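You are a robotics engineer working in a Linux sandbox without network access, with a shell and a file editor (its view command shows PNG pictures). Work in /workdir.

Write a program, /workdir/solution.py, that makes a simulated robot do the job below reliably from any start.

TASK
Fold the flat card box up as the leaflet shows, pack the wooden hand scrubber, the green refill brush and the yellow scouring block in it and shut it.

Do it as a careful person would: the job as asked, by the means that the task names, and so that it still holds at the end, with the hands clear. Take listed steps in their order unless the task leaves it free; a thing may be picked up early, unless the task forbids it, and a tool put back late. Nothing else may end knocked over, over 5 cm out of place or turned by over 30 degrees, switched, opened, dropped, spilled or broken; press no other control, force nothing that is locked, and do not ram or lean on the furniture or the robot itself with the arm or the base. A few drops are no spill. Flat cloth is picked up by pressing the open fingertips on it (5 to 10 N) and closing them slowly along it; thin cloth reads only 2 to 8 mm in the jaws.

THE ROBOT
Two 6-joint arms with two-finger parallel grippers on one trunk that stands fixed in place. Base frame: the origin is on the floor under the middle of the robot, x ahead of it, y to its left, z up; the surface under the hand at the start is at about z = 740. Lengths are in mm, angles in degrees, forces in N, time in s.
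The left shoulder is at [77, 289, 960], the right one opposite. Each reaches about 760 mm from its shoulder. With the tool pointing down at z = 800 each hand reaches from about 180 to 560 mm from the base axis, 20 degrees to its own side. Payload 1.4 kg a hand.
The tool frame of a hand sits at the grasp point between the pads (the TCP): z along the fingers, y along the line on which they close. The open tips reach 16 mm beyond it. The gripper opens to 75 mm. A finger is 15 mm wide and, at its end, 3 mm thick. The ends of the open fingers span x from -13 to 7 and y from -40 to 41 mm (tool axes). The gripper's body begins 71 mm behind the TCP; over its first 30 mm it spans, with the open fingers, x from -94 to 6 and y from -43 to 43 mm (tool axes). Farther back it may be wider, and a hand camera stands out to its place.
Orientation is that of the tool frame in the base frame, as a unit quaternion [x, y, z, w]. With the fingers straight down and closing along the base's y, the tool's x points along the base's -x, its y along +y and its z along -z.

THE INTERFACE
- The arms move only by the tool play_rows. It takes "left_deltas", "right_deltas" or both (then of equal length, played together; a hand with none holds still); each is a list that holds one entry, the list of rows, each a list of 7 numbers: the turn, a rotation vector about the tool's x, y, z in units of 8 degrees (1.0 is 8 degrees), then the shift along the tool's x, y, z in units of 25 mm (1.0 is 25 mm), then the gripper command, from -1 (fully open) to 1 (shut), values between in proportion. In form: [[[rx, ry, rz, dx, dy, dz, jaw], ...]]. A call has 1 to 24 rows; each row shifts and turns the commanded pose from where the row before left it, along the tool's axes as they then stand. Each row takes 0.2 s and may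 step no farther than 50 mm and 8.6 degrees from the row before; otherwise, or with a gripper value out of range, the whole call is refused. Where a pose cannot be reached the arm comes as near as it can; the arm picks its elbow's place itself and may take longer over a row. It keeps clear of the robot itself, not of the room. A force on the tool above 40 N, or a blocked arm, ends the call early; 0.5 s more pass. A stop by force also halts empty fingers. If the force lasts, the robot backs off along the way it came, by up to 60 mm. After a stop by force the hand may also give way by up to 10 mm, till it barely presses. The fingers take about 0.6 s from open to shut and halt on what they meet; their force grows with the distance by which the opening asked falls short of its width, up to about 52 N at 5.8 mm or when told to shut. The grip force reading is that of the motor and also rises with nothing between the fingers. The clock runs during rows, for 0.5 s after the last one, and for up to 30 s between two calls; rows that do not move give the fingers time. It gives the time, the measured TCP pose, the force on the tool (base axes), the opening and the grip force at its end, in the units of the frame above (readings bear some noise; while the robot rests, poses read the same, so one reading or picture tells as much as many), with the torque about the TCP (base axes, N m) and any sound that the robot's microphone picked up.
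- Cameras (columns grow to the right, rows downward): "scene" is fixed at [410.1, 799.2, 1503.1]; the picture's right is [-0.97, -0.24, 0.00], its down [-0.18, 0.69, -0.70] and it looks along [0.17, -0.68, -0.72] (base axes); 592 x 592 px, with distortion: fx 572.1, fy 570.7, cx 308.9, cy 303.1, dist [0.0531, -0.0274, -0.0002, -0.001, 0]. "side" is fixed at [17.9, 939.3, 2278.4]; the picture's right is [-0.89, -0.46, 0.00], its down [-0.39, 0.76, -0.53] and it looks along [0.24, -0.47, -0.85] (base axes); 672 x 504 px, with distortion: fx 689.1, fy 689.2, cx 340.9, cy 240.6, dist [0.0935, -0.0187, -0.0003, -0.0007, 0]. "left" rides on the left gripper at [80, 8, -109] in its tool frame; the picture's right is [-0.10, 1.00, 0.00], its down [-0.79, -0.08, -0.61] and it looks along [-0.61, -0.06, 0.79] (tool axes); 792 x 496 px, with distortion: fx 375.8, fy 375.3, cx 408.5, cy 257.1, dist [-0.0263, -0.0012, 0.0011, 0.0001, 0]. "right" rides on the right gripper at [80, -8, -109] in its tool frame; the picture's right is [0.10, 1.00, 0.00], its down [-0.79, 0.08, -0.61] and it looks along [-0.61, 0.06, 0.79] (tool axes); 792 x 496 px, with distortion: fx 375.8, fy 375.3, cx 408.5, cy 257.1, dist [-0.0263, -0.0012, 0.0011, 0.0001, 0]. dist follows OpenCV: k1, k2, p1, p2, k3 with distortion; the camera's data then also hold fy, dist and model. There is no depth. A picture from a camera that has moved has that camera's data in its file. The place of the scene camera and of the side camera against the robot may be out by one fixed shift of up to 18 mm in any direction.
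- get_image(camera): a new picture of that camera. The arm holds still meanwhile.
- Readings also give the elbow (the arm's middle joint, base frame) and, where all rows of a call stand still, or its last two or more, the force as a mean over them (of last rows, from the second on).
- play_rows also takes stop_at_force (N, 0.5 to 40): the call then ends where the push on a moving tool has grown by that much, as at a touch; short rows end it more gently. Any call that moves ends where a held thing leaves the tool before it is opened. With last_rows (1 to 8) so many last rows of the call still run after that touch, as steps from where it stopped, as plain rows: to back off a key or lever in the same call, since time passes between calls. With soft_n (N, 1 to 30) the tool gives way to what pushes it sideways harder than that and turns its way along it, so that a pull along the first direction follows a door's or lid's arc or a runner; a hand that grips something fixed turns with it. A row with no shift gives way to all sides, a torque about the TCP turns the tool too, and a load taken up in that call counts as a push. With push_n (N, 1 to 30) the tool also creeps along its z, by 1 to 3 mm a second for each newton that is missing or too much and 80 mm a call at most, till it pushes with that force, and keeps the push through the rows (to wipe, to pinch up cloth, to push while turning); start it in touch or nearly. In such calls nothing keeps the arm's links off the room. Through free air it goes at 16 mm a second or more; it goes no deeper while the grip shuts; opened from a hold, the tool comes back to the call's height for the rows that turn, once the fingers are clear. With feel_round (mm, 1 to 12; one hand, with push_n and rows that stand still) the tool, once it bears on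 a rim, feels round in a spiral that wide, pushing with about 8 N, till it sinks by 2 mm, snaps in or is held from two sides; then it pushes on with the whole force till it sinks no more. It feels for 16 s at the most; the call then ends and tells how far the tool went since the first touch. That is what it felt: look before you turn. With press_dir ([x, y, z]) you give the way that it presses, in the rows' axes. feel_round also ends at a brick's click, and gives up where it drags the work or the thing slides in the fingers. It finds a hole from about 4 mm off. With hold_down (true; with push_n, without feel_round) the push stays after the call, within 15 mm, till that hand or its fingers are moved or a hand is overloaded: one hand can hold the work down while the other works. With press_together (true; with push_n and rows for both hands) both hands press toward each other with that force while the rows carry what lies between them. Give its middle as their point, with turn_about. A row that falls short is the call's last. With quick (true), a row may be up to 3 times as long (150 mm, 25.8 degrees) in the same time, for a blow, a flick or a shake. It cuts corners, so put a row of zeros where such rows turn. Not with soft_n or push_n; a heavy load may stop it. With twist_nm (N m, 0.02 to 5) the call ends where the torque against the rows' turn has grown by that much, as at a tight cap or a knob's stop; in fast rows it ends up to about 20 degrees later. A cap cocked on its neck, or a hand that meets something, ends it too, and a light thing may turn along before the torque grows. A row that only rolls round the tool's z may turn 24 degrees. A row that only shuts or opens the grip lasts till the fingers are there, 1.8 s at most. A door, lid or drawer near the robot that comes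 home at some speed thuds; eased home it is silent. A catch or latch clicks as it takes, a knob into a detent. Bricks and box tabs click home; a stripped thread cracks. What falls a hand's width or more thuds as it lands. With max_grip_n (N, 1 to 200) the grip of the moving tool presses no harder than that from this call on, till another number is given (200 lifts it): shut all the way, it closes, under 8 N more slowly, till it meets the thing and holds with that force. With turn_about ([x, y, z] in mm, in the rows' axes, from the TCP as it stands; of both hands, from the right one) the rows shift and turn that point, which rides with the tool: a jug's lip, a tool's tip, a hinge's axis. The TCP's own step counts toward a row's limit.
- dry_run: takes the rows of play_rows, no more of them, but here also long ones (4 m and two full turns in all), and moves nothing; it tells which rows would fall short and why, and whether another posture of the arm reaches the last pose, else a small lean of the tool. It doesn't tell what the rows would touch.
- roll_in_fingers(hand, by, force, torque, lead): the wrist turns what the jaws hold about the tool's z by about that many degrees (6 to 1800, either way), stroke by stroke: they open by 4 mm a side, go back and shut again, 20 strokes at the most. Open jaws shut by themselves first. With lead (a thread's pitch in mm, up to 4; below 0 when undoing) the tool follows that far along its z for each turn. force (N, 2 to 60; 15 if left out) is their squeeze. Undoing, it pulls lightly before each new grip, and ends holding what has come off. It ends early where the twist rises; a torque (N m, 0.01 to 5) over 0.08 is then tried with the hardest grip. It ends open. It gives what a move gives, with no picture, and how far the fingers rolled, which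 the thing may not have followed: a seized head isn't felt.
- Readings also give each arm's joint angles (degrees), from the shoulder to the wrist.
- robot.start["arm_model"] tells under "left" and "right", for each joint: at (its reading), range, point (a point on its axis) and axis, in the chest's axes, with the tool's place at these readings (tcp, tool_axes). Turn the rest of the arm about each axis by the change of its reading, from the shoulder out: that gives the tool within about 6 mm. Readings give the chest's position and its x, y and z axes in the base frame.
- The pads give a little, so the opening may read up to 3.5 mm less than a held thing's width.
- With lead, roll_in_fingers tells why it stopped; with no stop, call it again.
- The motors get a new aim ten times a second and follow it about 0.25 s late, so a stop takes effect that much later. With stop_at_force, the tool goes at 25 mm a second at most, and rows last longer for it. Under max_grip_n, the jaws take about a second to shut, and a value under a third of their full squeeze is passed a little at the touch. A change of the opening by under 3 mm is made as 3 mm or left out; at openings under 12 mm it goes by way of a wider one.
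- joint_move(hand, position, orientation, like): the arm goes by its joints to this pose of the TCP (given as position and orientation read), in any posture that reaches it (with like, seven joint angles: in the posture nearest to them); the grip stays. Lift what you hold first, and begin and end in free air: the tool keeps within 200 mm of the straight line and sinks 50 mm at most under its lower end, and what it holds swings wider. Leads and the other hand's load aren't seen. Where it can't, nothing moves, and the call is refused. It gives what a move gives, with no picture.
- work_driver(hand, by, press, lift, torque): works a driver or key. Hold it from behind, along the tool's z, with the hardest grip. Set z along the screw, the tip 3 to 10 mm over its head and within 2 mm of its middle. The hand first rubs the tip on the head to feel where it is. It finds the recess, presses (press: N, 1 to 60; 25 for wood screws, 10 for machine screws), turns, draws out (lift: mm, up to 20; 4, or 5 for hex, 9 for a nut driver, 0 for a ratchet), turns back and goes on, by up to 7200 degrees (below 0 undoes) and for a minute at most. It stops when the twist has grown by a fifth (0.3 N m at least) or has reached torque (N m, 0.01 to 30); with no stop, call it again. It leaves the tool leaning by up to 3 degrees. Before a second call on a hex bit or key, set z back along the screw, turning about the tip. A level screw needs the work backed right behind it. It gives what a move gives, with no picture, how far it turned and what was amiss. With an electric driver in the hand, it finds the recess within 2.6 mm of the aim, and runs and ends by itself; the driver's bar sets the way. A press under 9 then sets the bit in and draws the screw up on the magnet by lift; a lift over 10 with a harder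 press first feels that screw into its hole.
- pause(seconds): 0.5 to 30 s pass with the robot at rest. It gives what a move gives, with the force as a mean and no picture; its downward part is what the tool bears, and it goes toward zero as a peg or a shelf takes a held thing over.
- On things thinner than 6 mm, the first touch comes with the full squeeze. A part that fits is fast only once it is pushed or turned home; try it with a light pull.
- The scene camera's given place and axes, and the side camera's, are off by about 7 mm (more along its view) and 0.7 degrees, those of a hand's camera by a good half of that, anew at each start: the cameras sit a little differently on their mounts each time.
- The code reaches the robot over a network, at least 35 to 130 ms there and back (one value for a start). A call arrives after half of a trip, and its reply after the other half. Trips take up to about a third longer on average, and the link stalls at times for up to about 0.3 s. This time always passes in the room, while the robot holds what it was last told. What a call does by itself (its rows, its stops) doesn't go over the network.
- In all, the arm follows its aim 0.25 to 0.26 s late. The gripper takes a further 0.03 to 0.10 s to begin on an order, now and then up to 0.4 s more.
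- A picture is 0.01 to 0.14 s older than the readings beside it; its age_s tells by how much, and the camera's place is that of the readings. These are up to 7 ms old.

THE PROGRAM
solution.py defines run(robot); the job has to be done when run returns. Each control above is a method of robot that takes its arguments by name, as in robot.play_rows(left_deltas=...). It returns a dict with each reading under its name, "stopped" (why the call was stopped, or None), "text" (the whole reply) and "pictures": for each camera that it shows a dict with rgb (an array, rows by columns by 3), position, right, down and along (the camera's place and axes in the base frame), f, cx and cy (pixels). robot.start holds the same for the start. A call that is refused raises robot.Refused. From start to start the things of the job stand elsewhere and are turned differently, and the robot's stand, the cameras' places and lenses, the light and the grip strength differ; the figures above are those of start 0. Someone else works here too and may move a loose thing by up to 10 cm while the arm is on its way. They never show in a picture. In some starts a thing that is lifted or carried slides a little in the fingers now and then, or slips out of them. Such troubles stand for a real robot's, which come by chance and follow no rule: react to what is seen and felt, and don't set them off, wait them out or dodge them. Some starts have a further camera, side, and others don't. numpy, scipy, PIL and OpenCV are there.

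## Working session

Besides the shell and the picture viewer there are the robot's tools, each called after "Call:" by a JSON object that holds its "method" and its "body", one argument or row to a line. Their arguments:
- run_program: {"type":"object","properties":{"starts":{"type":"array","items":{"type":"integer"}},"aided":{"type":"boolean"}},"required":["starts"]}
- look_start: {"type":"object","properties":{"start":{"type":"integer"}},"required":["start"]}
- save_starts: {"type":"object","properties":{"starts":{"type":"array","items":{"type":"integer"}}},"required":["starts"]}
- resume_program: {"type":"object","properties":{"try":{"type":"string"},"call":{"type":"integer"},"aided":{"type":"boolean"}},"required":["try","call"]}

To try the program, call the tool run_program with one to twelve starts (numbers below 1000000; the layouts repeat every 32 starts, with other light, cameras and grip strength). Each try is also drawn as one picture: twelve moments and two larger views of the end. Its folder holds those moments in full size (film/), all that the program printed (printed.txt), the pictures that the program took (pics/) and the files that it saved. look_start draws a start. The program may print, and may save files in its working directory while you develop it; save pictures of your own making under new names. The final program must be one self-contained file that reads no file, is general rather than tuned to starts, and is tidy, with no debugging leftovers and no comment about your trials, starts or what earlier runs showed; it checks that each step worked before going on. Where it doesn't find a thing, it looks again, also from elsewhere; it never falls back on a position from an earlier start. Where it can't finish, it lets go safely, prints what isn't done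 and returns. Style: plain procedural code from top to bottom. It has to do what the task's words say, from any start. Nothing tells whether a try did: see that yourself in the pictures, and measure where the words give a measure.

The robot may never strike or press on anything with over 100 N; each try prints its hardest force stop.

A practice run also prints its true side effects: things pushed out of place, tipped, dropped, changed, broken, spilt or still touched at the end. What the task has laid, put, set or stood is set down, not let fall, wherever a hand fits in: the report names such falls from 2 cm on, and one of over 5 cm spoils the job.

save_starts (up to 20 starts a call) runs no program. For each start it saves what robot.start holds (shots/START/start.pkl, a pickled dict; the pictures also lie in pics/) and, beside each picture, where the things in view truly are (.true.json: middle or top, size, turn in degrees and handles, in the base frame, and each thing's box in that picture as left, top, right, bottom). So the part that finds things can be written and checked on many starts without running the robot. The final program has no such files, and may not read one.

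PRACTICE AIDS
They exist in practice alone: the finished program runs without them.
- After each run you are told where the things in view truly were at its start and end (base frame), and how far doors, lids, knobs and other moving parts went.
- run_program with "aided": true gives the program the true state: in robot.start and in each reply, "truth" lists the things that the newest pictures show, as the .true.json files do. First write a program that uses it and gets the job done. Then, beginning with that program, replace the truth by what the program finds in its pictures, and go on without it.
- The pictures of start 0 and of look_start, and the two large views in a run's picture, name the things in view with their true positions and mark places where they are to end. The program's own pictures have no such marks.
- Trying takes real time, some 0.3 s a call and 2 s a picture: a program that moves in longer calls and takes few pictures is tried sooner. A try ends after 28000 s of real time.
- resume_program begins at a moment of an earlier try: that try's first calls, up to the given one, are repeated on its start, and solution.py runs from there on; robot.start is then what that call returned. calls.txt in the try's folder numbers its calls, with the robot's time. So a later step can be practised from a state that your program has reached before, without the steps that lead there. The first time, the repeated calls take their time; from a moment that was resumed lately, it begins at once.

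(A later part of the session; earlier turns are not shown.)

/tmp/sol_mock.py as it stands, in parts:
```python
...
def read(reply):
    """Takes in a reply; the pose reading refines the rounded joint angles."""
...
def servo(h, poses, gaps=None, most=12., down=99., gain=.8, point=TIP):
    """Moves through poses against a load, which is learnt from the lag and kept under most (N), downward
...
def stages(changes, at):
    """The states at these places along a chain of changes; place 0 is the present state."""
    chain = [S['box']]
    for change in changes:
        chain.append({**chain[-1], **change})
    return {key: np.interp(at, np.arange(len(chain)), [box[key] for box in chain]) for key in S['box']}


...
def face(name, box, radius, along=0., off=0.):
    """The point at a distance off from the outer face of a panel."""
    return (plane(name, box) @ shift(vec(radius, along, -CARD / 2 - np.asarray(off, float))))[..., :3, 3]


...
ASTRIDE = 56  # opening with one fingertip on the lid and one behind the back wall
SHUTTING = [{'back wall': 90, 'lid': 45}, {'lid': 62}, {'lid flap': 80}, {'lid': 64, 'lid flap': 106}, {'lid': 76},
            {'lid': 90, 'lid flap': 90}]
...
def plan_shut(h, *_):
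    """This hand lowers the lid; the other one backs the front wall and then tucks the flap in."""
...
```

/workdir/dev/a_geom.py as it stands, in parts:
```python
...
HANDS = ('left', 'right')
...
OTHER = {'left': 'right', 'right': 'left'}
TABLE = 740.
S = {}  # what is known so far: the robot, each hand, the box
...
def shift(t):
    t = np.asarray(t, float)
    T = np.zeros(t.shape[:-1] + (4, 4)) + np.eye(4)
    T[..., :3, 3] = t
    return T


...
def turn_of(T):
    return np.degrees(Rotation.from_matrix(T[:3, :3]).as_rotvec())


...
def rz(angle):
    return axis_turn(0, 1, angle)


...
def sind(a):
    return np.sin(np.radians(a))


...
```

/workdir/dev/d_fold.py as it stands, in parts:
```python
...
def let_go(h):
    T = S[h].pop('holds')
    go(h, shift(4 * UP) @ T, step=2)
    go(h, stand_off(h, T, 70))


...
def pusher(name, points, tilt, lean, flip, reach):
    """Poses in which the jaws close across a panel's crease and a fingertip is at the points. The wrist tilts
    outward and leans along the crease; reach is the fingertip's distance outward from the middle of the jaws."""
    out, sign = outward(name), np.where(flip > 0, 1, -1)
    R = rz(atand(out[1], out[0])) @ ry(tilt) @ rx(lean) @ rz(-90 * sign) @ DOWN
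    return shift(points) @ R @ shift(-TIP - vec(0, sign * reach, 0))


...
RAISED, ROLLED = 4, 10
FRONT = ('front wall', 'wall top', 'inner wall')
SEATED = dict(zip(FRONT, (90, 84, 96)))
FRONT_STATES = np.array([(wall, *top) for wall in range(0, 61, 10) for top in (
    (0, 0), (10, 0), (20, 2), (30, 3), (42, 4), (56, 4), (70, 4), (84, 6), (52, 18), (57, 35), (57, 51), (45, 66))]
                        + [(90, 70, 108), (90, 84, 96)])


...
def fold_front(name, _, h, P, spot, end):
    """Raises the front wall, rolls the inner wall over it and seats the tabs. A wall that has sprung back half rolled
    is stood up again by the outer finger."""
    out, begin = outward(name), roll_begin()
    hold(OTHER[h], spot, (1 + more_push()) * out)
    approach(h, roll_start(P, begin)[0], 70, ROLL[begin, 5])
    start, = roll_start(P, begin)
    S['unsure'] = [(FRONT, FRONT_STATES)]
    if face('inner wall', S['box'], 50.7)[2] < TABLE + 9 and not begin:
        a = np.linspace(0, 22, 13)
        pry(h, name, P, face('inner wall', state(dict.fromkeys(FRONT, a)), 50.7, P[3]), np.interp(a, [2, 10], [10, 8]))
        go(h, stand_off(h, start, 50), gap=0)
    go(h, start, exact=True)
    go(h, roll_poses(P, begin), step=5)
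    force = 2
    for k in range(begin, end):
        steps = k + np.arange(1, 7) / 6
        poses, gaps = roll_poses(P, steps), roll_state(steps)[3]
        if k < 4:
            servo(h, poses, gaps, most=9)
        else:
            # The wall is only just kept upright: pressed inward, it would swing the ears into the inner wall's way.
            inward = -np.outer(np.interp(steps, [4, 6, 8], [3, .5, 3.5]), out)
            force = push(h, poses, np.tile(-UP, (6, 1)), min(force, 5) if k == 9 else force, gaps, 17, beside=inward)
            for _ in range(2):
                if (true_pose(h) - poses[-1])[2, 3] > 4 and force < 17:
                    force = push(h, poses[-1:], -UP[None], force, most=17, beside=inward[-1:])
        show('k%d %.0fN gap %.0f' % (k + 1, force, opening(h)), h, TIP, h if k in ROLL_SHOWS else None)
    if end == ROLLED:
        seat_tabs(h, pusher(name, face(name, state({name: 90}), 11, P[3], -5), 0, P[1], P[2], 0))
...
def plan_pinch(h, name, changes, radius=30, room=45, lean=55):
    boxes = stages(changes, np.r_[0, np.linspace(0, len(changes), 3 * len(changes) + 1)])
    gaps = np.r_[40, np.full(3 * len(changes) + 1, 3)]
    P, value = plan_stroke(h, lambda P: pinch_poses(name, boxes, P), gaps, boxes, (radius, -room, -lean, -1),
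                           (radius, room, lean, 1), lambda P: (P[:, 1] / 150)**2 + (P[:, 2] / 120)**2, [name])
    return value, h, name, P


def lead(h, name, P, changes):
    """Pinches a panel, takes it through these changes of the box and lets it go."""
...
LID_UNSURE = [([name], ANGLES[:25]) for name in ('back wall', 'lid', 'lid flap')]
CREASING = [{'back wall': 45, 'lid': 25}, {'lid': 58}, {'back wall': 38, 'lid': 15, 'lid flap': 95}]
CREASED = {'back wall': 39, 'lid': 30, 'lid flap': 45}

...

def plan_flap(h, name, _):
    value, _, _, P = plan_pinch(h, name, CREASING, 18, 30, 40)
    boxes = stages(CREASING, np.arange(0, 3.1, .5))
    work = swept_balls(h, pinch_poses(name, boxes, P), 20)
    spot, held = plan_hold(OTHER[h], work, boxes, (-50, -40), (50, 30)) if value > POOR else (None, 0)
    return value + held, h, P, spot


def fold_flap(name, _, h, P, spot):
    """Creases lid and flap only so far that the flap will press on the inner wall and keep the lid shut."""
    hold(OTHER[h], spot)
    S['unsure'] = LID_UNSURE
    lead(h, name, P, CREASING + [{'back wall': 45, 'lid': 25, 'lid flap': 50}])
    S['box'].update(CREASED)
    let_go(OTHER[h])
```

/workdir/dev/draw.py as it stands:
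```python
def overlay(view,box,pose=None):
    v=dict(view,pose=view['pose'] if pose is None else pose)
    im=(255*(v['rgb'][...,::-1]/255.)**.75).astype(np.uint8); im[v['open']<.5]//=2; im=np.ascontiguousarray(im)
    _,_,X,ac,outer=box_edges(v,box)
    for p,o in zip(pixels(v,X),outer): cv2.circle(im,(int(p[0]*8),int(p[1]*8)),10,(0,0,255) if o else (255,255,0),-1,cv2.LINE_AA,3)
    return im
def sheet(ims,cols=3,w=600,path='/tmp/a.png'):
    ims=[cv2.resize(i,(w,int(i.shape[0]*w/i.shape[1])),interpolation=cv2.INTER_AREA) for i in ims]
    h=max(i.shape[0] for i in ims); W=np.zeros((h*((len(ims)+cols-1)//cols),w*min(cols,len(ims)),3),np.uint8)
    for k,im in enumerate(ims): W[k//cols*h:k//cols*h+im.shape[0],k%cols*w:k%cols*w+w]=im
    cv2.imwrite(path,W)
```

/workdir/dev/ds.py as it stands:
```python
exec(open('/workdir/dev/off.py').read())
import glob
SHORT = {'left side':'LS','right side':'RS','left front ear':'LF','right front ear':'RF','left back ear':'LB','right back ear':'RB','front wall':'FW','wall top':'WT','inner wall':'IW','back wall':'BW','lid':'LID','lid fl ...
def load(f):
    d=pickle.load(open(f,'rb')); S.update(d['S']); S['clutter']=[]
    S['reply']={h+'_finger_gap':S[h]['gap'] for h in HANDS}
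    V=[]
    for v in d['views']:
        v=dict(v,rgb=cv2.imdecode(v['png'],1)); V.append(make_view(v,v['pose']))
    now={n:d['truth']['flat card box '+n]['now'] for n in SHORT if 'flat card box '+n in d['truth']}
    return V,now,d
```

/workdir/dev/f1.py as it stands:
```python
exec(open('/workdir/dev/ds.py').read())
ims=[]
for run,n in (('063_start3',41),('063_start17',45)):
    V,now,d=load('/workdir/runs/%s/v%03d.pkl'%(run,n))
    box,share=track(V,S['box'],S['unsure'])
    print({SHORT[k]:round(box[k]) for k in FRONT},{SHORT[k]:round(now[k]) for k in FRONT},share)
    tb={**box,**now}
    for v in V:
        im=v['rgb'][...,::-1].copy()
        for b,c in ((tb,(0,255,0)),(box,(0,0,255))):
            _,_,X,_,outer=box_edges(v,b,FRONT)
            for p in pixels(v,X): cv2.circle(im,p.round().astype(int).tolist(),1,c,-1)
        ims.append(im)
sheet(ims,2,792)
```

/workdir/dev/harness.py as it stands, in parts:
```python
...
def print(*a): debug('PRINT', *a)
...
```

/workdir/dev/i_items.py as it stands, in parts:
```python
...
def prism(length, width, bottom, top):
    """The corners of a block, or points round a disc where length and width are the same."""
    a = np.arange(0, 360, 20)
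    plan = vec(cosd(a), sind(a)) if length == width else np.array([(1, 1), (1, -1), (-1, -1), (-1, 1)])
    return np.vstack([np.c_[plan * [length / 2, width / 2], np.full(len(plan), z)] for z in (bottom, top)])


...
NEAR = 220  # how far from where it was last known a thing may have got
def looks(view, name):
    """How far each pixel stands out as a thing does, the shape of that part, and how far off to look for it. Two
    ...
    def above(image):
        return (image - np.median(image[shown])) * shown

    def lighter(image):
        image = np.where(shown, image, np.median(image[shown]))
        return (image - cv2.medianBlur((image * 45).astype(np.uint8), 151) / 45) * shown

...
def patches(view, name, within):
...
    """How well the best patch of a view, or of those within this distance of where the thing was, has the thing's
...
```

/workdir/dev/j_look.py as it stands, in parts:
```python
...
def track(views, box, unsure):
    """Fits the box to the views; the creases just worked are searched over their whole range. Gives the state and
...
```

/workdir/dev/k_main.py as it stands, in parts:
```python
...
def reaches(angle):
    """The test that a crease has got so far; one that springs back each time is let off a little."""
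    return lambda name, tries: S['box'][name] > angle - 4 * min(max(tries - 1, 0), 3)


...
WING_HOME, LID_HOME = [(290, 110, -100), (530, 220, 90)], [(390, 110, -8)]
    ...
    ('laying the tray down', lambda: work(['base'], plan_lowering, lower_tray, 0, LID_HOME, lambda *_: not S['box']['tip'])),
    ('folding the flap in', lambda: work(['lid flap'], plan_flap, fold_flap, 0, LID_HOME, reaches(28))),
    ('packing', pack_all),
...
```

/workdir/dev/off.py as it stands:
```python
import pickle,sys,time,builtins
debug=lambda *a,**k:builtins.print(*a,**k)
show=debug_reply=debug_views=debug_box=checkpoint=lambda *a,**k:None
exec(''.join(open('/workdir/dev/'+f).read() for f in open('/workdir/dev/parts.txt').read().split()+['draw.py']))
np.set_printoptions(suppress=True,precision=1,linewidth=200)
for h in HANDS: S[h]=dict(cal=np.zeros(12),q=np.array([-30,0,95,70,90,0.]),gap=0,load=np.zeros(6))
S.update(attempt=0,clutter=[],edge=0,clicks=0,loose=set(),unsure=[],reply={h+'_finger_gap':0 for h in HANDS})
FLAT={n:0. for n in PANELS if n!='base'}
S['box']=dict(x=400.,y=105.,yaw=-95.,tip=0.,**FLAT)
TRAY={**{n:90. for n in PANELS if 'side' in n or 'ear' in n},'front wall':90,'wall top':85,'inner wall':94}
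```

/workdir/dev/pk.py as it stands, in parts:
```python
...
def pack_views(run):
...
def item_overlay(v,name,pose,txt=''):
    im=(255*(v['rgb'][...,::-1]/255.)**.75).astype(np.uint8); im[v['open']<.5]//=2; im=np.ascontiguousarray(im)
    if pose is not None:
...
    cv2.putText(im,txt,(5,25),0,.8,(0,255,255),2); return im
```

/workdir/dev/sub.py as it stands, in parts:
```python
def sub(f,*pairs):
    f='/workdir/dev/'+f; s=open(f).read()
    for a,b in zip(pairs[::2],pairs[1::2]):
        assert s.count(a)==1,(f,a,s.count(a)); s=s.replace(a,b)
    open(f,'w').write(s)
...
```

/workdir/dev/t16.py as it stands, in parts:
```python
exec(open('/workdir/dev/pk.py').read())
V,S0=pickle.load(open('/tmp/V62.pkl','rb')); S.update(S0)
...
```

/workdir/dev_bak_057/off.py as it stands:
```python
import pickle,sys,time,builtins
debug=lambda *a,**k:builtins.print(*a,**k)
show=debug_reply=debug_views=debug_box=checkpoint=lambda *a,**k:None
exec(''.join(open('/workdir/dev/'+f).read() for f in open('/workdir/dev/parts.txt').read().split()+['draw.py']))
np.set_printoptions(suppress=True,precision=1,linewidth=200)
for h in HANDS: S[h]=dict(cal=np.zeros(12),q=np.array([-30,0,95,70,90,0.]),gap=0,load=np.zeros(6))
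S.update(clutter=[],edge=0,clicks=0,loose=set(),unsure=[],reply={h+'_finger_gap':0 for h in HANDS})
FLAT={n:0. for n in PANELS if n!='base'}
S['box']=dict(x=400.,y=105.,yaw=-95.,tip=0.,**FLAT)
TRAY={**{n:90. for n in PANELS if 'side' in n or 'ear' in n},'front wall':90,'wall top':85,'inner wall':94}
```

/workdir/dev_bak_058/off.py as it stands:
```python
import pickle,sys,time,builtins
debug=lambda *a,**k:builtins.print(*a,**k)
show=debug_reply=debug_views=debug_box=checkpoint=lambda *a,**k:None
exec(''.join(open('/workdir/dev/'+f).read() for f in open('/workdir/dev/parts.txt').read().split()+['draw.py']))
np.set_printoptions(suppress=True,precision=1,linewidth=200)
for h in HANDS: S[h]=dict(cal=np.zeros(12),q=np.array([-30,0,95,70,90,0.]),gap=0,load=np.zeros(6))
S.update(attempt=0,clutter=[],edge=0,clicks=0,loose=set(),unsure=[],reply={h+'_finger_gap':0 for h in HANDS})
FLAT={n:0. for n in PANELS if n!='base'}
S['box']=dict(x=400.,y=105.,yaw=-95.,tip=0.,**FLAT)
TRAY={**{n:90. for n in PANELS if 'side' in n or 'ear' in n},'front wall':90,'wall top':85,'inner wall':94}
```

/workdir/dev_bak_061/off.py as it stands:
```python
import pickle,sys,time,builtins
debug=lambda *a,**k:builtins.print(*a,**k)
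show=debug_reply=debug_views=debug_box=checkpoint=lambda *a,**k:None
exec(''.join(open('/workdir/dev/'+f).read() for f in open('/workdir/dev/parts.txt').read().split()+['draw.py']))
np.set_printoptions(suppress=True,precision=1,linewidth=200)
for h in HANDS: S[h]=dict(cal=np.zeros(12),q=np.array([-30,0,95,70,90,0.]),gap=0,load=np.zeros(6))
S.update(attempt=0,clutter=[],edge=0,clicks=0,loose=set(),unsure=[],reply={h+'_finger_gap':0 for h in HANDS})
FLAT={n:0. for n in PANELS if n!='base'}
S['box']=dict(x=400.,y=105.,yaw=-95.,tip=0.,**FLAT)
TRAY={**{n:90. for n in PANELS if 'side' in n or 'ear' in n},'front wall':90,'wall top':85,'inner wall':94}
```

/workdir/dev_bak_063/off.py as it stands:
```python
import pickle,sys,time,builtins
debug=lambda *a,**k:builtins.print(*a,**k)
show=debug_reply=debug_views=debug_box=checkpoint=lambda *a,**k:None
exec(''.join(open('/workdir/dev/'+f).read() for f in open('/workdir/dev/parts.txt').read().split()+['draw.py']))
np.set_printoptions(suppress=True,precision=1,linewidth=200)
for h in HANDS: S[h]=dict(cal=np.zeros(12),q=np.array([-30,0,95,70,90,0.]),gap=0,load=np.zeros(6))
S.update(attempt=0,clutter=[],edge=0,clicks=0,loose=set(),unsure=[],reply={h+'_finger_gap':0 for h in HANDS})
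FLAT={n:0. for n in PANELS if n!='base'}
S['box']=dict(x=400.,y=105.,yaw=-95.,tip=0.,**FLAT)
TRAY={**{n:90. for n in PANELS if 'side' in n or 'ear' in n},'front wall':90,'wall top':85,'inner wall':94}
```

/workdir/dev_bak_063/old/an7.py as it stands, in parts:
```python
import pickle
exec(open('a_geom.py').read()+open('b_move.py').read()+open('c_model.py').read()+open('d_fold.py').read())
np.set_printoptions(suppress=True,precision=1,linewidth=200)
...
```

```bash
cd /workdir/dev; cat i_items.py
```

```text
# ---------------------------------------------------------------- finding the things to pack

def prism(length, width, bottom, top):
    """The corners of a block, or points round a disc where length and width are the same."""
    a = np.arange(0, 360, 20)
    plan = vec(cosd(a), sind(a)) if length == width else np.array([(1, 1), (1, -1), (-1, -1), (-1, 1)])
    return np.vstack([np.c_[plan * [length / 2, width / 2], np.full(len(plan), z)] for z in (bottom, top)])


ITEMS = {  # length, width, place and turn in the box
    'yellow scouring block': (75, 45, (-41, 10), 90),
    'green refill brush': (48, 48, (26, 33), 0),
    'wooden hand scrubber': (80, 32, (32, -20), 0)}
NEAR = 220  # how far from where it was last known a thing may have got


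def looks(view, name):
    """How far each pixel stands out as a thing does, the shape of that part, and how far off to look for it. Two
    things are yellow-green. The scrubber's bristles are dark on the tray and grey on card; after a fall it may show
    its pale back instead."""
    shown = view['open'] > .99

    def above(image):
        return (image - np.median(image[shown])) * shown

    def lighter(image):
        image = np.where(shown, image, np.median(image[shown]))
        return (image - cv2.medianBlur((image * 45).astype(np.uint8), 151) / 45) * shown

    green, bristles = above(view['tone']) / .15, prism(70, 24, 14, 20)
    if 'scrubber' not in name:
        yield green, prism(*ITEMS[name][:2], 0, 20), np.inf
        return
    yield -lighter(view['light']) / .4, bristles, np.inf
    if name in S:
        yield -above(view['warm'] + view['tone']) / .13, bristles, NEAR
    if name in S['fallen']:
        yield lighter(view['light'] + view['warm']) / .2 * (green < .65), prism(77, 29, 16, 19), NEAR


def patches(view, name, within):
    """The shape looked for, and the pixels and the middle of each patch of about that size; patches are parted at
    their necks."""
    places = GRID[(norm(GRID - [430, 0, TABLE]) < 470) & (GRID[..., 0] < 760)]
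    at, scale = pixels(view, places + 16 * UP), view['f'] / (view['pose'][2, 3] - TABLE)
    for contrast, corners, reach in looks(view, name):
        for level, neck in ((.65, 3 * scale), (.65, 10 * scale), (1, 3 * scale), (1.4, 3 * scale)):
            marks = np.uint8(binary_fill_holes(contrast > level))
            apart, labels = cv2.distanceTransformWithLabels(np.uint8(cv2.distanceTransform(marks, cv2.DIST_L2, 5) < neck), cv2.DIST_L2, 5)
            labels *= marks * (apart < 1.3 * neck)
            on_table = map_coordinates(labels, [at[..., 1], at[..., 0]], order=0)
            areas = np.bincount(on_table) * 25 / np.ptp(corners[:, :2], axis=0).prod()
            for label in np.flatnonzero((areas > .45) & (areas < 2.4)):
                middle = places[on_table == label].mean(0)
                if name not in S or norm((middle - S[name][:3, 3])[:2]) < min(reach, within):
                    yield corners, *np.nonzero(labels == label), middle


def spot_item(view, name, within=np.inf):
    """How well the best patch of a view, or of those within this distance of where the thing was, has the thing's
    shape, and the thing's pose there."""
    best = 0, None
    for corners, rows, columns, (x, y, _) in patches(view, name, within):
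        origin = np.array([columns.min(), rows.min()]) - 30
        patch = np.zeros((np.ptp(rows) + 60, np.ptp(columns) + 60), np.uint8)
        patch[rows - origin[1], columns - origin[0]] = 1

        def poses(P):
            return shift(vec(P[..., 0], P[..., 1], TABLE + 4)) @ rz(P[..., 2])

        def overlap(outline):
            hull = cv2.convexHull(((outline - origin) * 16).astype(np.int32))
            drawn = cv2.fillConvexPoly(0 * patch, hull, 1, shift=4)
            return np.count_nonzero(drawn & patch) / np.count_nonzero(drawn | patch)

        P, share = search(lambda P: np.array([overlap(outline) for outline in pixels(view, apply(poses(P), corners))]),
                          (x - 8, y - 8, -100), (x + 8, y + 8, 100))
        whole = sample(view['open'], pixels(view, apply(poses(P), corners * 1.1))).min() > .99
        best = max(best, (share if whole else min(share, .6), poses(P)), key=first)
    return best


def find_item(name, views=()):
    """Finds a thing in these views, or else in new ones: of whatever looked like it, and of more and more of the
    table. One that has fallen may lie askew, so the likeliest patch near by will do. Gives the new views."""
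    around = prism(130, 120, 0, 20)
    places = [(S[name][:3, 3] + around, (-15, 10, 0, 290))] if name in S else []
    places += [((440, -170, TABLE), (-15, 10, roll, 440)) for roll in (0, 70)]
    places += [((x, y, TABLE), (-15, 15, roll, 400)) for x, y, roll in ((580, -150, 0), (300, -200, -50), (430, 150, 0))]
    new, seen, likeliest = [], [], (.62, None)
    while True:
        share, pose = max((spot_item(view, name) for view in new[-1:] or views), key=first, default=(0, None))
        debug('spot', name, round(share, 2), share and pose[:2, 3])
        if share > .8:
            break
        if share and name in S['fallen'] and norm((pose - S[name])[:3, 3]) < NEAR:
            likeliest = max(likeliest, (share, pose), key=first)
        if share > .45 and len(seen) < 4 and all(norm(pose[:3, 3] - place) > 30 for place in seen):
            seen.append(pose[:3, 3])
            places.insert(0, (seen[-1] + around, (-15, 10, 0, 330)))
        if not places:
            pose = likeliest[1]
            break
        travel('right', viewpoint('right', *places.pop(0), other_arm('right')), 0)
        new.append(take_view('right'))
    if pose is None:
        raise Setback(f'the {name} was not found')
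    S[name] = pose
    return new
```

```bash
cd /workdir/dev; cat > f2.py <<'E'
exec(open('/workdir/dev/off.py').read())
import glob
S.update(pickle.load(open('/workdir/runs/063_start23/ck_9.pkl','rb')))
for bw,lid in ((27,12),(32,4),(32,10),(35,12),(35,15),(36,18),(38,22),(30,20),(45,0),(39,30),(39,40)):
    S['box'].update({'back wall':bw,'lid':lid})
    print(bw,lid,[round(plan_shut(h)[0],2) for h in HANDS], [round(plan_flap(h,'lid flap',0)[0],2) for h in HANDS])
fs=sorted(glob.glob('/workdir/runs/063_start31/pics/*.png'))[-4:]
print(fs)
sheet([(255*(cv2.imread(f)/255.)**.75).astype(np.uint8) for f in fs],2,700)
E
python3 f2.py
```

```text
27 12 [np.float64(-3.26), np.float64(-69.29)] [np.float64(-1.64), np.float64(-33.87)]
32 4 [np.float64(-2.54), np.float64(-69.54)] [np.float64(-1.64), np.float64(-39.13)]
32 10 [np.float64(-3.78), np.float64(-70.01)] [np.float64(-1.64), np.float64(-26.79)]
35 12 [np.float64(-2.78), np.float64(-71.16)] [np.float64(-1.64), np.float64(-22.37)]
35 15 [np.float64(-2.4), np.float64(-71.76)] [np.float64(-1.64), np.float64(-20.03)]
36 18 [np.float64(-1.29), np.float64(-72.72)] [np.float64(-1.64), np.float64(-16.79)]
38 22 [np.float64(-0.48), np.float64(-72.21)] [np.float64(-1.64), np.float64(-11.8)]
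30 20 [np.float64(-2.41), np.float64(-71.05)] [np.float64(-1.64), np.float64(-20.27)]
45 0 [np.float64(-3.34), np.float64(-72.52)] [np.float64(-1.64), np.float64(-23.24)]
39 30 [np.float64(-0.48), np.float64(-73.55)] [np.float64(-1.64), np.float64(-4.2)]
39 40 [np.float64(-0.47), np.float64(-75.94)] [np.float64(-1.64), np.float64(-2.3)]
['/workdir/runs/063_start31/pics/943_right.png', '/workdir/runs/063_start31/pics/945_right.png', '/workdir/runs/063_start31/pics/947_right.png', '/workdir/runs/063_start31/pics/949_right.png']
```

View /tmp/a.png

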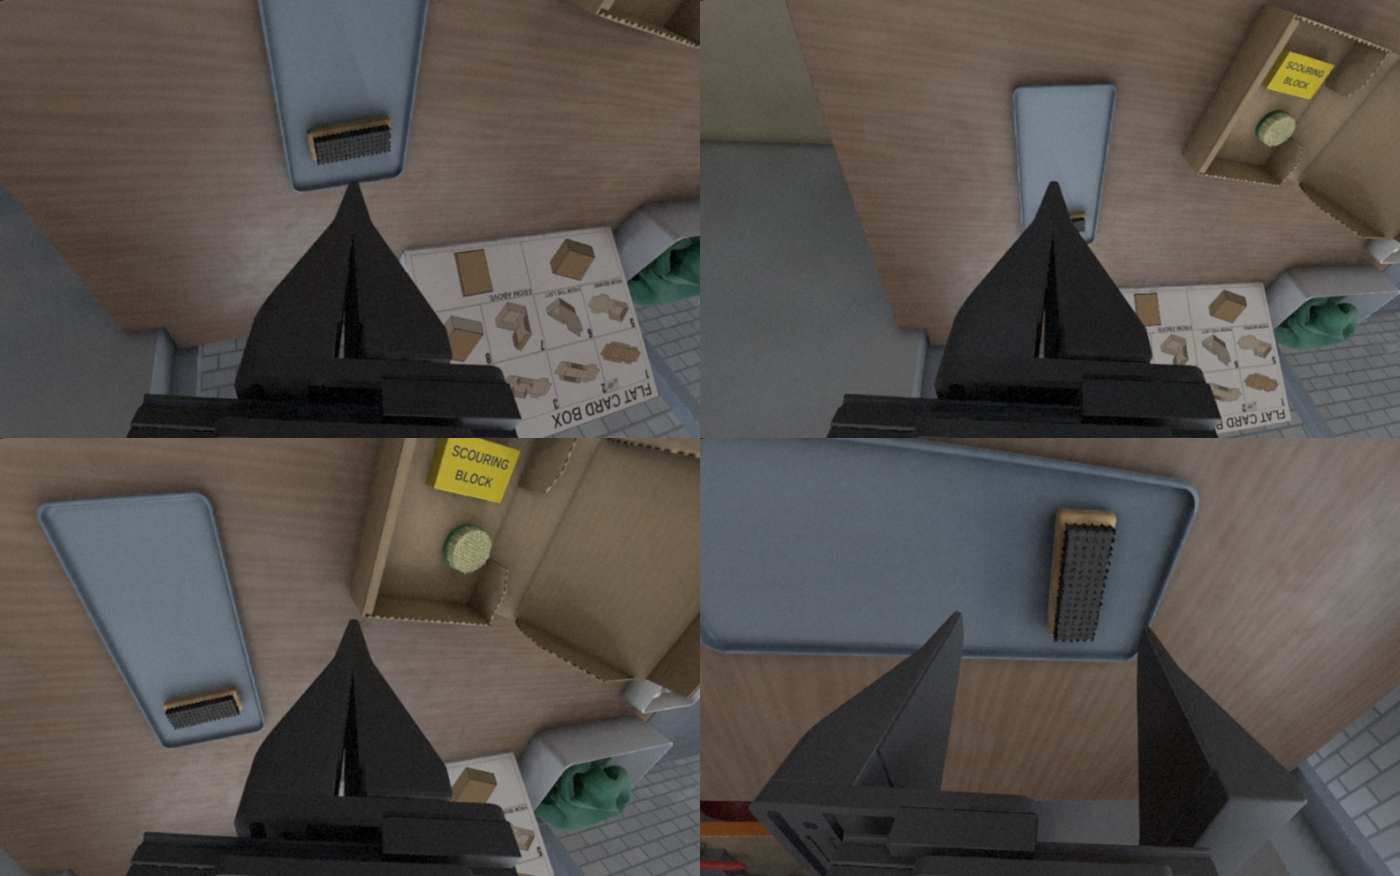

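```bash
cd /workdir/dev; cat pk.py | head -30; cat sub.py; cat > f2.py <<'E'
exec(open('/workdir/dev/off.py').read())
import glob
def astride_poses(P, k):
    box = stages(SHUTTING, k)
    tilt = np.degrees(np.arccos(np.clip((1 + 50 * sind(box['lid'])) / (ASTRIDE + 1.2), 0, 1)))
    tilt = np.where(np.asarray(k) < 2, np.interp(k, [0, 2], [np.clip(115 - S['box']['back wall'] - S['box']['lid'], 55, 75), 38]), tilt)
    return pusher('lid', face('lid', box, 50, P[..., 2], .5), tilt, P[..., 0], P[..., 1], -ASTRIDE / 2 - 1.2)
for run in (23,30):
  S.update(pickle.load(open('/workdir/runs/063_start%d/ck_9.pkl'%run,'rb')))
  S['box'].update(x=390,y=110,yaw=-8)
  for bw,lid in ((27,12),(32,4),(32,10),(35,12),(35,15),(36,18),(38,22),(30,20),(45,0),(39,30),(39,40)):
    S['box'].update({'back wall':bw,'lid':lid})
    print(bw,lid,round(plan_shut('left')[0],2),end=' | ')
  print()
  S['box'].update({'back wall':35,'lid':0,'lid flap':0})
  for a in (58,64,70,76,84):
    CREASING[1]['lid']=a
    print(a,round(plan_flap('left','lid flap',0)[0],2),end=' | ')
  print()
E
python3 f2.py
```

```text
# pk.py : the packing pictures of earlier tries as views
exec(open('/workdir/dev/off.py').read())
import glob,re,json,os
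from vlib import truth
def pack_views(run):
    d='/workdir/runs/'+run; S.update(pickle.load(open(d+'/ck_8.pkl','rb')))
    S.setdefault('fallen',{}); L=open(d+'/log.txt').read(); t8=float(re.search(r'CHECKPOINT 8 (\S+)',L).group(1)); m=re.search(r'CHECKPOINT 9 (\S+)',L); t9=float(m.group(1)) if m else 1e9
    calls=[l.split() for l in open(d+'/calls.txt') if 'get_image' in l]
    F=sorted((f for f in glob.glob(d+'/pics/*.png') if not os.path.basename(f).startswith('000')),key=lambda f:int(os.path.basename(f).split('_')[0]))
    F=[f for f,l in zip(F[::-1],calls[::-1]) if t8<float(l[1])<t9][::-1]
    for f in F:
        h=f.split('_')[-1][:-4]
        if h not in HANDS: continue
        pic=json.load(open(f[:-3]+'json')); pic['rgb']=cv2.imread(f)[...,::-1].copy()
        nominal=NOM[h]
        T=camera_pose(pic)@inv(nominal); S[h]['q']=ik(h,T); S[h]['load']=np.zeros(6); S[OTHER[h]]['q']=PARKED
        tip=apply(true_pose(h),TIP)
        S['reply']={k+'_finger_gap':75 if tip[2]<830 else 0 for k in HANDS}
        yield os.path.basename(f),dict(make_view(pic,true_pose(h)@S[h]['mount']),hand=h,tip=tip)
def START(d): return None
st=pickle.load(open('/workdir/shots/0/start.pkl','rb')); S['reply']=st
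NOM={h:inv(read_pose(h))@camera_pose(st['pictures'][h]) for h in HANDS}
def item_overlay(v,name,pose,txt=''):
    im=(255*(v['rgb'][...,::-1]/255.)**.75).astype(np.uint8); im[v['open']<.5]//=2; im=np.ascontiguousarray(im)
    if pose is not None:
        hull=cv2.convexHull((pixels(v,apply(pose,prism(*ITEMS[name][:2],0,20)))*8).astype(np.int32)); cv2.polylines(im,[hull],True,(0,0,255),1,cv2.LINE_AA,3)
    cv2.putText(im,txt,(5,25),0,.8,(0,255,255),2); return im
def sub(f,*pairs):
    f='/workdir/dev/'+f; s=open(f).read()
    for a,b in zip(pairs[::2],pairs[1::2]):
        assert s.count(a)==1,(f,a,s.count(a)); s=s.replace(a,b)
    open(f,'w').write(s)
def cut(f,a,b,new):
    f='/workdir/dev/'+f; s=open(f).read(); i=s.index(a); j=s.index(b,i) if b else len(s)
    open(f,'w').write(s[:i]+new+s[j:])
27 12 -3.08 | 32 4 -2.7 | 32 10 -1.42 | 35 12 -0.65 | 35 15 -0.6 | 36 18 -0.54 | 38 22 -0.49 | 30 20 -0.6 | 45 0 -0.68 | 39 30 -0.49 | 39 40 -0.48 | 
58 -0.54 | 64 -0.53 | 70 -0.64 | 76 -1.25 | 84 -2.37 | 
27 12 -3.2 | 32 4 -2.82 | 32 10 -1.55 | 35 12 -0.62 | 35 15 -0.57 | 36 18 -0.52 | 38 22 -0.48 | 30 20 -0.57 | 45 0 -0.65 | 39 30 -0.47 | 39 40 -0.47 | 
58 -0.49 | 64 -0.49 | 70 -0.73 | 76 -1.02 | 84 -2.29 | 
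```

```bash
cd /workdir/dev; cat > ed.py <<'E'
from sub import *
sub('f_shut.py', """    tilt = np.degrees(np.arccos(np.clip((1 + 50 * sind(box['lid'])) / (ASTRIDE + 1.2), 0, 1)))
    tilt = np.where(np.asarray(k) < 2, np.interp(k, [0, 2], [55, 38]), tilt)
""", """    tilt = np.degrees(np.arccos(np.clip((1 + 50 * sind(box['lid'])) / (ASTRIDE + 1.2), 0, 1)))
    tilt = np.where(np.asarray(k) < 2, np.interp(k, [0, 2], [np.clip(115 - lid_slope(), 55, 75), 38]), tilt)
""")
sub('d_fold.py', """CREASING = [{'back wall': 45, 'lid': 25}, {'lid': 58}, {'back wall': 38, 'lid': 15, 'lid flap': 95}]
""", "",
"""def plan_flap(h, name, _):
    value, _, _, P = plan_pinch(h, name, CREASING, 18, 30, 40)
    boxes = stages(CREASING, np.arange(0, 3.1, .5))
""", """def lid_slope():
    return S['box']['back wall'] + S['box']['lid']


def creasing():
    \"\"\"The changes that crease lid and flap. A lid that has sunk back is bent farther the next time.\"\"\"
    return [{'back wall': 45, 'lid': 25}, {'lid': 63 + 7 * min(S['attempt'], 2)}, {'back wall': 38, 'lid': 18, 'lid flap': 95}]


def plan_flap(h, name, _):
    value, _, _, P = plan_pinch(h, name, creasing(), 18, 30, 40)
    boxes = stages(creasing(), np.arange(0, 3.1, .5))
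""", "lead(h, name, P, CREASING + [", "lead(h, name, P, creasing() + [",
"""    S['box'].update(CREASED)
    let_go(OTHER[h])""", """    S['box'].update(CREASED)
    let_go(OTHER[h])


def creased(name, tries):
    \"\"\"The lid must stand high enough for a hand to get behind it.\"\"\"
    return S['box'][name] > 28 - 2 * tries and lid_slope() > 52 - 2 * tries""",
"""FRONT_STATES = np.array([(wall, *top) for wall in range(0, 61, 10) for top in (
    (0, 0), (10, 0), (20, 2), (30, 3), (42, 4), (56, 4), (70, 4), (84, 6), (52, 18), (57, 35), (57, 51), (45, 66))]
                        + [(90, 70, 108), (90, 84, 96)])
""", """RAISED_STATES = np.array([(wall, top, top / 6) for wall in range(0, 57, 4) for top in range(0, 33, 8)])
ROLLED_STATES = np.array([(wall, *top) for wall in range(34, 59, 6) for top in (
    (10, 0), (20, 2), (30, 3), (42, 4), (56, 4), (70, 4), (84, 6), (52, 18), (57, 35), (57, 51), (45, 66))]
                         + [(90, 70, 108), (90, 84, 96)])
""", "    S['unsure'] = [(FRONT, FRONT_STATES)]\n", "    S['unsure'] = [(FRONT, RAISED_STATES if begin < RAISED else ROLLED_STATES)]\n",
"""        if k < 4:
            servo(h, poses, gaps, most=9)
        else:
""", """        if k < RAISED:
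            servo(h, poses, gaps, most=9)
        else:
            S['unsure'] = [(FRONT, ROLLED_STATES)]
""")
sub('k_main.py', "plan_flap, fold_flap, 0, LID_HOME, reaches(28))", "plan_flap, fold_flap, 0, LID_HOME, creased)")
E
python3 ed.py; python3 f1.py 2>&1 | tail -3; cat > f3.py <<'E'
exec(open('/workdir/dev/ds.py').read())
for run,n in (('063_start3',41),('063_start17',45),('063_start3',43)):
    V,now,d=load('/workdir/runs/%s/v%03d.pkl'%(run,n))
    for st in (RAISED_STATES,ROLLED_STATES):
        box,share=track(V,S['box'],[(FRONT,st)])
        print({SHORT[k]:round(box[k]) for k in FRONT},{SHORT[k]:round(now[k]) for k in FRONT},round(share,2))
E
python3 f3.py
cat > f4.py <<'E'
exec(open('/workdir/dev/pk.py').read())
ims=[]
name='wooden hand scrubber'
for f,v in list(pack_views('063_start31'))[-4:]:
    S[name]=shift([598,-132.6,TABLE+4])@rz(100)
    share,pose=spot_item(v,name,25)
    print(f,share,pose[:2,3] if share else 0)
    im=item_overlay(v,name,pose,'%.2f'%share)
    for c,r,cc,m in patches(v,name,25): print('  patch',len(r),m)
    if '949' in f:
        for contrast,_,_ in looks(v,name): ims.append(cv2.applyColorMap(np.clip(contrast*100,0,255).astype(np.uint8),cv2.COLORMAP_JET))
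        ims.append(im)
sheet(ims,3,600)
E
python3 f4.py
```

```text
{'FW': 40, 'WT': 54, 'IW': 51} {'FW': 46, 'WT': 13, 'IW': 1} 0.742671009771987
{'FW': 44, 'WT': 44, 'IW': 67} {'FW': 45, 'WT': 16, 'IW': 6} 0.7272727272727273
{'FW': 43, 'WT': 15, 'IW': 5} {'FW': 46, 'WT': 13, 'IW': 1} 0.77
{'FW': 42, 'WT': 21, 'IW': 1} {'FW': 46, 'WT': 13, 'IW': 1} 0.78
{'FW': 45, 'WT': 17, 'IW': 2} {'FW': 45, 'WT': 16, 'IW': 6} 0.93
{'FW': 45, 'WT': 18, 'IW': 2} {'FW': 45, 'WT': 16, 'IW': 6} 0.93
{'FW': 44, 'WT': 14, 'IW': 2} {'FW': 45, 'WT': 13, 'IW': 1} 0.81
{'FW': 44, 'WT': 15, 'IW': 1} {'FW': 45, 'WT': 13, 'IW': 1} 0.82
943_right.png 0.7177865612648221 [ 611.3 -137.1]
  patch 4550 [ 608.3 -136.9  740. ]
  patch 4382 [ 608.5 -136.1  740. ]
  patch 4043 [ 608.5 -136.1  740. ]
  patch 1818 [ 611.7 -133.1  740. ]
945_right.png 0 0
947_right.png 0.9572107765451664 [ 598.6 -133.6]
  patch 3113 [ 593.7 -133.7  740. ]
  patch 2791 [ 595.6 -133.4  740. ]
  patch 756 [ 576.9 -133.4  740. ]
  patch 1854 [ 602.7 -135.1  740. ]
  patch 1639 [ 602.4 -136.6  740. ]
949_right.png 0.6298298974878901 [ 608.6 -134.8]
  patch 7998 [ 610.9 -137.2  740. ]
```

View /tmp/a.png

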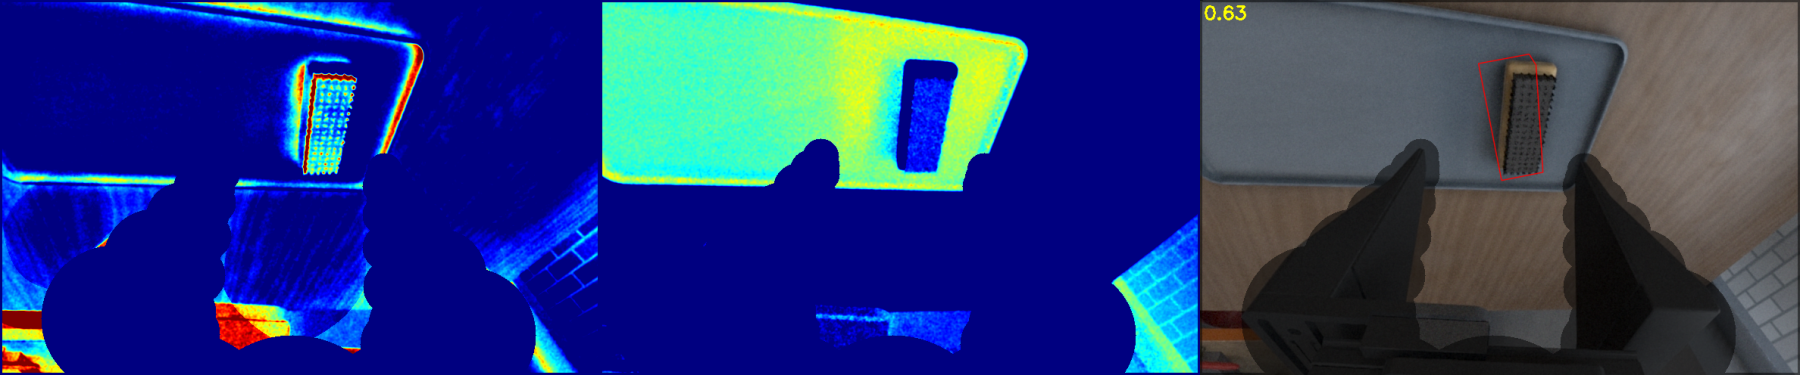

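```bash
cd /workdir/dev; cat > ed.py <<'E'
from sub import *
sub('i_items.py', """    yield -lighter(view['light']) / .4, bristles, np.inf
    if name in S:
        yield -above(view['warm'] + view['tone']) / .13, bristles, NEAR
""", """    grey = -above(view['warm'] + view['tone']) / .13
    yield -lighter(view['light']) / .4, bristles, np.inf
    yield bays(grey > .65) * shown * (green < .65), prism(78, 30, 0, 19), np.inf
    if name in S:
        yield grey, bristles, NEAR
""", """def looks(view, name):""", """def bays(marks):
    \"\"\"What the hulls of the large marked regions hold besides them.\"\"\"
    hulls = np.zeros(marks.shape, np.uint8)
    for outline in cv2.findContours(np.uint8(marks), cv2.RETR_EXTERNAL, cv2.CHAIN_APPROX_SIMPLE)[0]:
        if cv2.contourArea(outline) > 4000:
            cv2.fillConvexPoly(hulls, cv2.convexHull(outline), 1)
    return .9 * hulls * ~marks


def looks(view, name):""")
E
python3 ed.py; cat > f4.py <<'E'
exec(open('/workdir/dev/pk.py').read())
name='wooden hand scrubber'
_looks=looks
ims=[]
for run in sys.argv[1:]:
  L=open('/workdir/runs/%s/log.txt'%run).read()
  for f,v in pack_views(run):
    out=[]
    for i in (0,1):
        looks=lambda v,n,i=i:[list(_looks(v,n))[i]]
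        share,pose=spot_item(v,name)
        out.append('%.2f %s'%(share,np.r_[pose[:2,3],turn_of(pose)[2]].round() if share else ''))
        if i and share>.7: ims.append(item_overlay(v,name,pose,'%s %.2f'%(run[4:],share)))
    print(run,f,'%-30s'%out[0],out[1])
sheet(ims,6,330)
E
python3 f4.py 063_start31 063_start23 063_start25 063_start30 063_start18 063_start37 063_start21
```

```text
063_start31 888_right.png 0.64 [481. 172.  54.]          0.00 
063_start31 891_right.png 0.60 [447.  -5.   8.]          0.49 [201. -38. -54.]
063_start31 901_right.png 0.67 [499. 180.  31.]          0.55 [588. 234.  49.]
063_start31 911_right.png 0.60 [486. 180.  17.]          0.59 [597. 233.  46.]
063_start31 914_right.png 0.64 [479. 181.  71.]          0.34 [759. 279.  98.]
063_start31 916_right.png 0.62 [473. 177.  47.]          0.35 [759. 290. -82.]
063_start31 918_right.png 0.60 [459.  21.  62.]          0.38 [ 587. -131.  -71.]
063_start31 929_right.png 0.59 [486.  45. -10.]          0.44 [713. 343.  37.]
063_start31 939_right.png 0.60 [502. 180.  24.]          0.60 [521.  55.  72.]
063_start31 941_right.png 0.68 [ 595. -139.   99.]       0.00 
063_start31 943_right.png 0.72 [ 611. -137.  100.]       0.00 
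063_start31 945_right.png 0.77 [433.  18.  16.]          0.19 [ 607. -417.   -4.]
063_start31 947_right.png 0.96 [ 599. -134.  100.]       0.35 [ 594. -131.  -74.]
063_start31 949_right.png 0.63 [ 609. -135.  -67.]       0.91 [ 614. -134.  100.]
063_start23 850_right.png 0.59 [474. 147.  72.]          0.57 [ 546. -311.   -9.]
063_start23 853_right.png 0.60 [ 257. -424.  -92.]       0.44 [ 496. -293.   30.]
063_start23 867_right.png 0.60 [496. 177.  40.]          0.00 
063_start23 877_right.png 0.60 [480. 182.  23.]          0.00 
063_start23 879_right.png 0.60 [472. 178.  54.]          0.00 
063_start23 881_right.png 0.60 [476. 172. -99.]          0.36 [ 568. -249.    7.]
063_start23 883_right.png 0.60 [ 615. -179.   41.]       0.38 [200. 131. -57.]
063_start23 893_right.png 0.64 [352. 208.  92.]          0.00 
063_start23 899_right.png 0.65 [307. 211. -68.]          0.00 
063_start23 902_right.png 0.70 [ 598. -152.  -63.]       0.58 [ 608. -241.   15.]
063_start23 904_right.png 0.68 [ 613. -143.  -60.]       0.00 
063_start23 906_right.png 0.68 [333. 182.  -3.]          0.00 
063_start23 908_right.png 0.91 [ 605. -151.  -61.]       0.74 [ 691. -212.   14.]
063_start23 910_right.png 0.90 [ 616. -138.  -58.]       0.88 [ 615. -142.  -59.]
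063_start23 923_right.png 0.61 [556. 284.  44.]          0.74 [470. -71. -78.]
063_start23 933_right.png 0.80 [431.  84.  -6.]          0.90 [ 527.   84. -100.]
063_start25 981_right.png 0.60 [413.   3.   2.]          0.00 
063_start25 984_right.png 0.60 [ 664. -261.   96.]       0.36 [ 657. -264. -100.]
063_start25 994_right.png 0.49 [367. 217. -97.]          0.00 
063_start25 1004_right.png 0.60 [315. 145. -95.]          0.00 
063_start25 1006_right.png 0.48 [ 561. -286.  -69.]       0.49 [ 717. -352.   -6.]
063_start25 1008_right.png 0.52 [ 645. -263. -100.]       0.00 
063_start25 1010_right.png 0.60 [ 738.  245. -100.]       0.46 [ 658. -263.  -68.]
063_start25 1024_right.png 0.59 [311. 214. -72.]          0.00 
063_start25 1034_right.png 0.65 [553. 317.  66.]          0.00 
063_start25 1036_right.png 0.94 [ 670. -266.   98.]       0.49 [ 668. -267.  -91.]
063_start25 1048_right.png 0.55 [ 595. -120.  -65.]       0.64 [ 599. -265.  -97.]
063_start25 1052_right.png 0.90 [ 579. -274.  100.]       0.00 
063_start25 1054_right.png 0.94 [ 582. -265.  100.]       0.81 [ 581. -266.   99.]
063_start25 1068_right.png 0.60 [473. 185.  14.]          0.00 
063_start25 1078_right.png 0.60 [471. 181.   7.]          0.00 
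063_start30 955_right.png 0.60 [332.  39. -90.]          0.69 [ 513. -250.   -3.]
063_start30 958_right.png 0.60 [ 592. -127.  -66.]       0.46 [ 246. -369.   71.]
063_start30 968_right.png 0.60 [498. 188.  39.]          0.69 [ 570.  227. -100.]
063_start30 978_right.png 0.60 [303. 157. -91.]          0.46 [625. 319.  45.]
063_start30 981_right.png 0.62 [465. 176.  43.]          0.00 
063_start30 983_right.png 0.60 [756. 301.  65.]          0.39 [ 603. -108.   63.]
063_start30 994_right.png 0.58 [341. 208.  99.]          0.00 
063_start30 1004_right.png 0.75 [457. 179. -38.]          0.64 [580. 183.  46.]
063_start30 1006_right.png 0.91 [ 607. -123.  -68.]       0.00 
063_start30 1015_right.png 0.60 [ 576. -292.  -96.]       0.00 
063_start30 1018_right.png 0.95 [ 516. -151.  -73.]       0.00 
063_start30 1020_right.png 0.95 [ 516. -142.  -72.]       0.75 [ 515. -143.  -73.]
063_start30 1034_right.png 0.77 [535. 273.  23.]          0.00 
063_start30 1044_right.png 0.79 [420.  94.  -4.]          0.00 
063_start18 841_right.png 0.68 [431.   4.  23.]          0.51 [ 457. -288.  -13.]
063_start18 844_left.png 0.00                           0.00 
063_start18 857_left.png 0.75 [468.  38. -14.]          0.73 [488.  42.  42.]
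063_start18 868_left.png 0.75 [467.  34. -14.]          0.82 [640. 291.  40.]
063_start18 870_right.png 0.95 [ 384. -208.  -95.]       0.53 [739.  63.  36.]
063_start18 873_right.png 0.94 [ 389. -209.  -95.]       0.00 
063_start18 886_right.png 0.69 [523. 252.  32.]          0.00 
063_start18 892_right.png 0.73 [747. 119.  -4.]          0.00 
063_start18 894_right.png 0.62 [462. 149.  24.]          0.39 [665. 296.  72.]
063_start18 911_left.png 0.56 [ 157.   46. -100.]       0.00 
063_start18 912_right.png 0.94 [415.  81.  -8.]          0.00 
063_start18 914_right.png 0.71 [411.  69. -10.]          0.00 
063_start18 926_left.png 0.60 [154.  65.  84.]          0.00 
063_start18 927_right.png 0.74 [653. 390. -82.]          0.16 [610. 435. -22.]
063_start18 929_right.png 0.89 [405.  73. -12.]          0.60 [742. 265.  52.]
063_start18 941_left.png 0.60 [338. 253.   9.]          0.00 
063_start18 942_right.png 0.61 [481. 148.  66.]          0.15 [624. 429. -56.]
063_start18 944_right.png 0.63 [449.  71.  18.]          0.00 
063_start18 957_left.png 0.62 [457. 175. -16.]          0.00 
063_start18 958_right.png 0.60 [608. 375.  56.]          0.09 [631. 428. -66.]
063_start18 960_right.png 0.73 [614. 392.  28.]          0.35 [673. 380.  47.]
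063_start18 972_left.png 0.60 [154.  51. -95.]          0.00 
063_start18 973_right.png 0.60 [480. 148.  65.]          0.07 [641. 418. -69.]
063_start18 975_right.png 0.60 [174. 195.  42.]          0.00 
063_start18 989_right.png 0.42 [ 284. -291.   67.]       0.39 [ 199. -199.   54.]
063_start18 992_right.png 0.69 [432.   0.  19.]          0.51 [510.  29.  52.]
063_start18 994_right.png 0.65 [291.   4. -46.]          0.00 
063_start18 1005_right.png 0.69 [495. 165.  28.]          0.00 
063_start18 1014_right.png 0.67 [496. 168.  31.]          0.44 [606. 232.  53.]
063_start37 979_right.png 0.95 [ 649. -172.   50.]       0.78 [ 722. -231.   -1.]
063_start37 981_right.png 0.96 [ 650. -172.   51.]       0.74 [ 720. -235.   -0.]
063_start37 984_right.png 0.74 [481. 180.  76.]          0.60 [606.  -9. -41.]
063_start37 997_right.png 0.54 [458. 197.  54.]          0.00 
063_start37 1007_right.png 0.60 [315. 158. -89.]          0.33 [223. 181. -64.]
063_start37 1009_right.png 0.60 [479. 123. -95.]          0.40 [ 705. -205.   19.]
063_start37 1011_right.png 0.51 [ 554. -109.  -68.]       0.00 
063_start37 1023_right.png 0.54 [495.  49. -20.]          0.00 
063_start37 1033_right.png 0.63 [568. 315.  52.]          0.00 
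063_start37 1035_right.png 0.93 [ 648. -169.   51.]       0.36 [ 641. -171.   49.]
063_start37 1037_right.png 0.94 [ 647. -179.   49.]       0.88 [ 651. -175.   49.]
063_start37 1050_right.png 0.60 [481.  50. -15.]          0.00 
063_start37 1060_right.png 0.81 [438.  93.  -5.]          0.00 
063_start21 958_right.png 0.96 [ 272. -294.   13.]       0.47 [739. 214.  71.]
063_start21 961_right.png 0.63 [280.   9.  89.]          0.00 
063_start21 971_right.png 0.60 [453. 260.  59.]          0.47 [523.  59.  84.]
063_start21 980_right.png 0.74 [605. 382.  53.]          0.00 
063_start21 982_right.png 0.96 [ 265. -290.   11.]       0.60 [729.  11.  30.]
063_start21 984_right.png 0.96 [ 268. -290.   12.]       0.60 [ 323. -125.  100.]
063_start21 995_right.png 0.60 [283.  55.  -2.]          0.62 [294.  95.  51.]
063_start21 1005_right.png 0.72 [410.  93. -10.]          0.00 
063_start21 1008_right.png 0.83 [399.  88. -10.]          0.60 [741. 220.  53.]
063_start21 1017_right.png 0.60 [ 129. -151.   85.]       0.00 
063_start21 1020_right.png 0.77 [603. 372. -88.]          0.61 [ 377. -327.   14.]
063_start21 1024_left.png 0.71 [ 187. -259.   79.]       0.60 [ 294. -255.   30.]
063_start21 1037_left.png 0.60 [133. 111.  30.]          0.66 [ 361. -356.   90.]
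063_start21 1046_left.png 0.67 [407.  96. -11.]          0.78 [ 186. -341.   69.]
```

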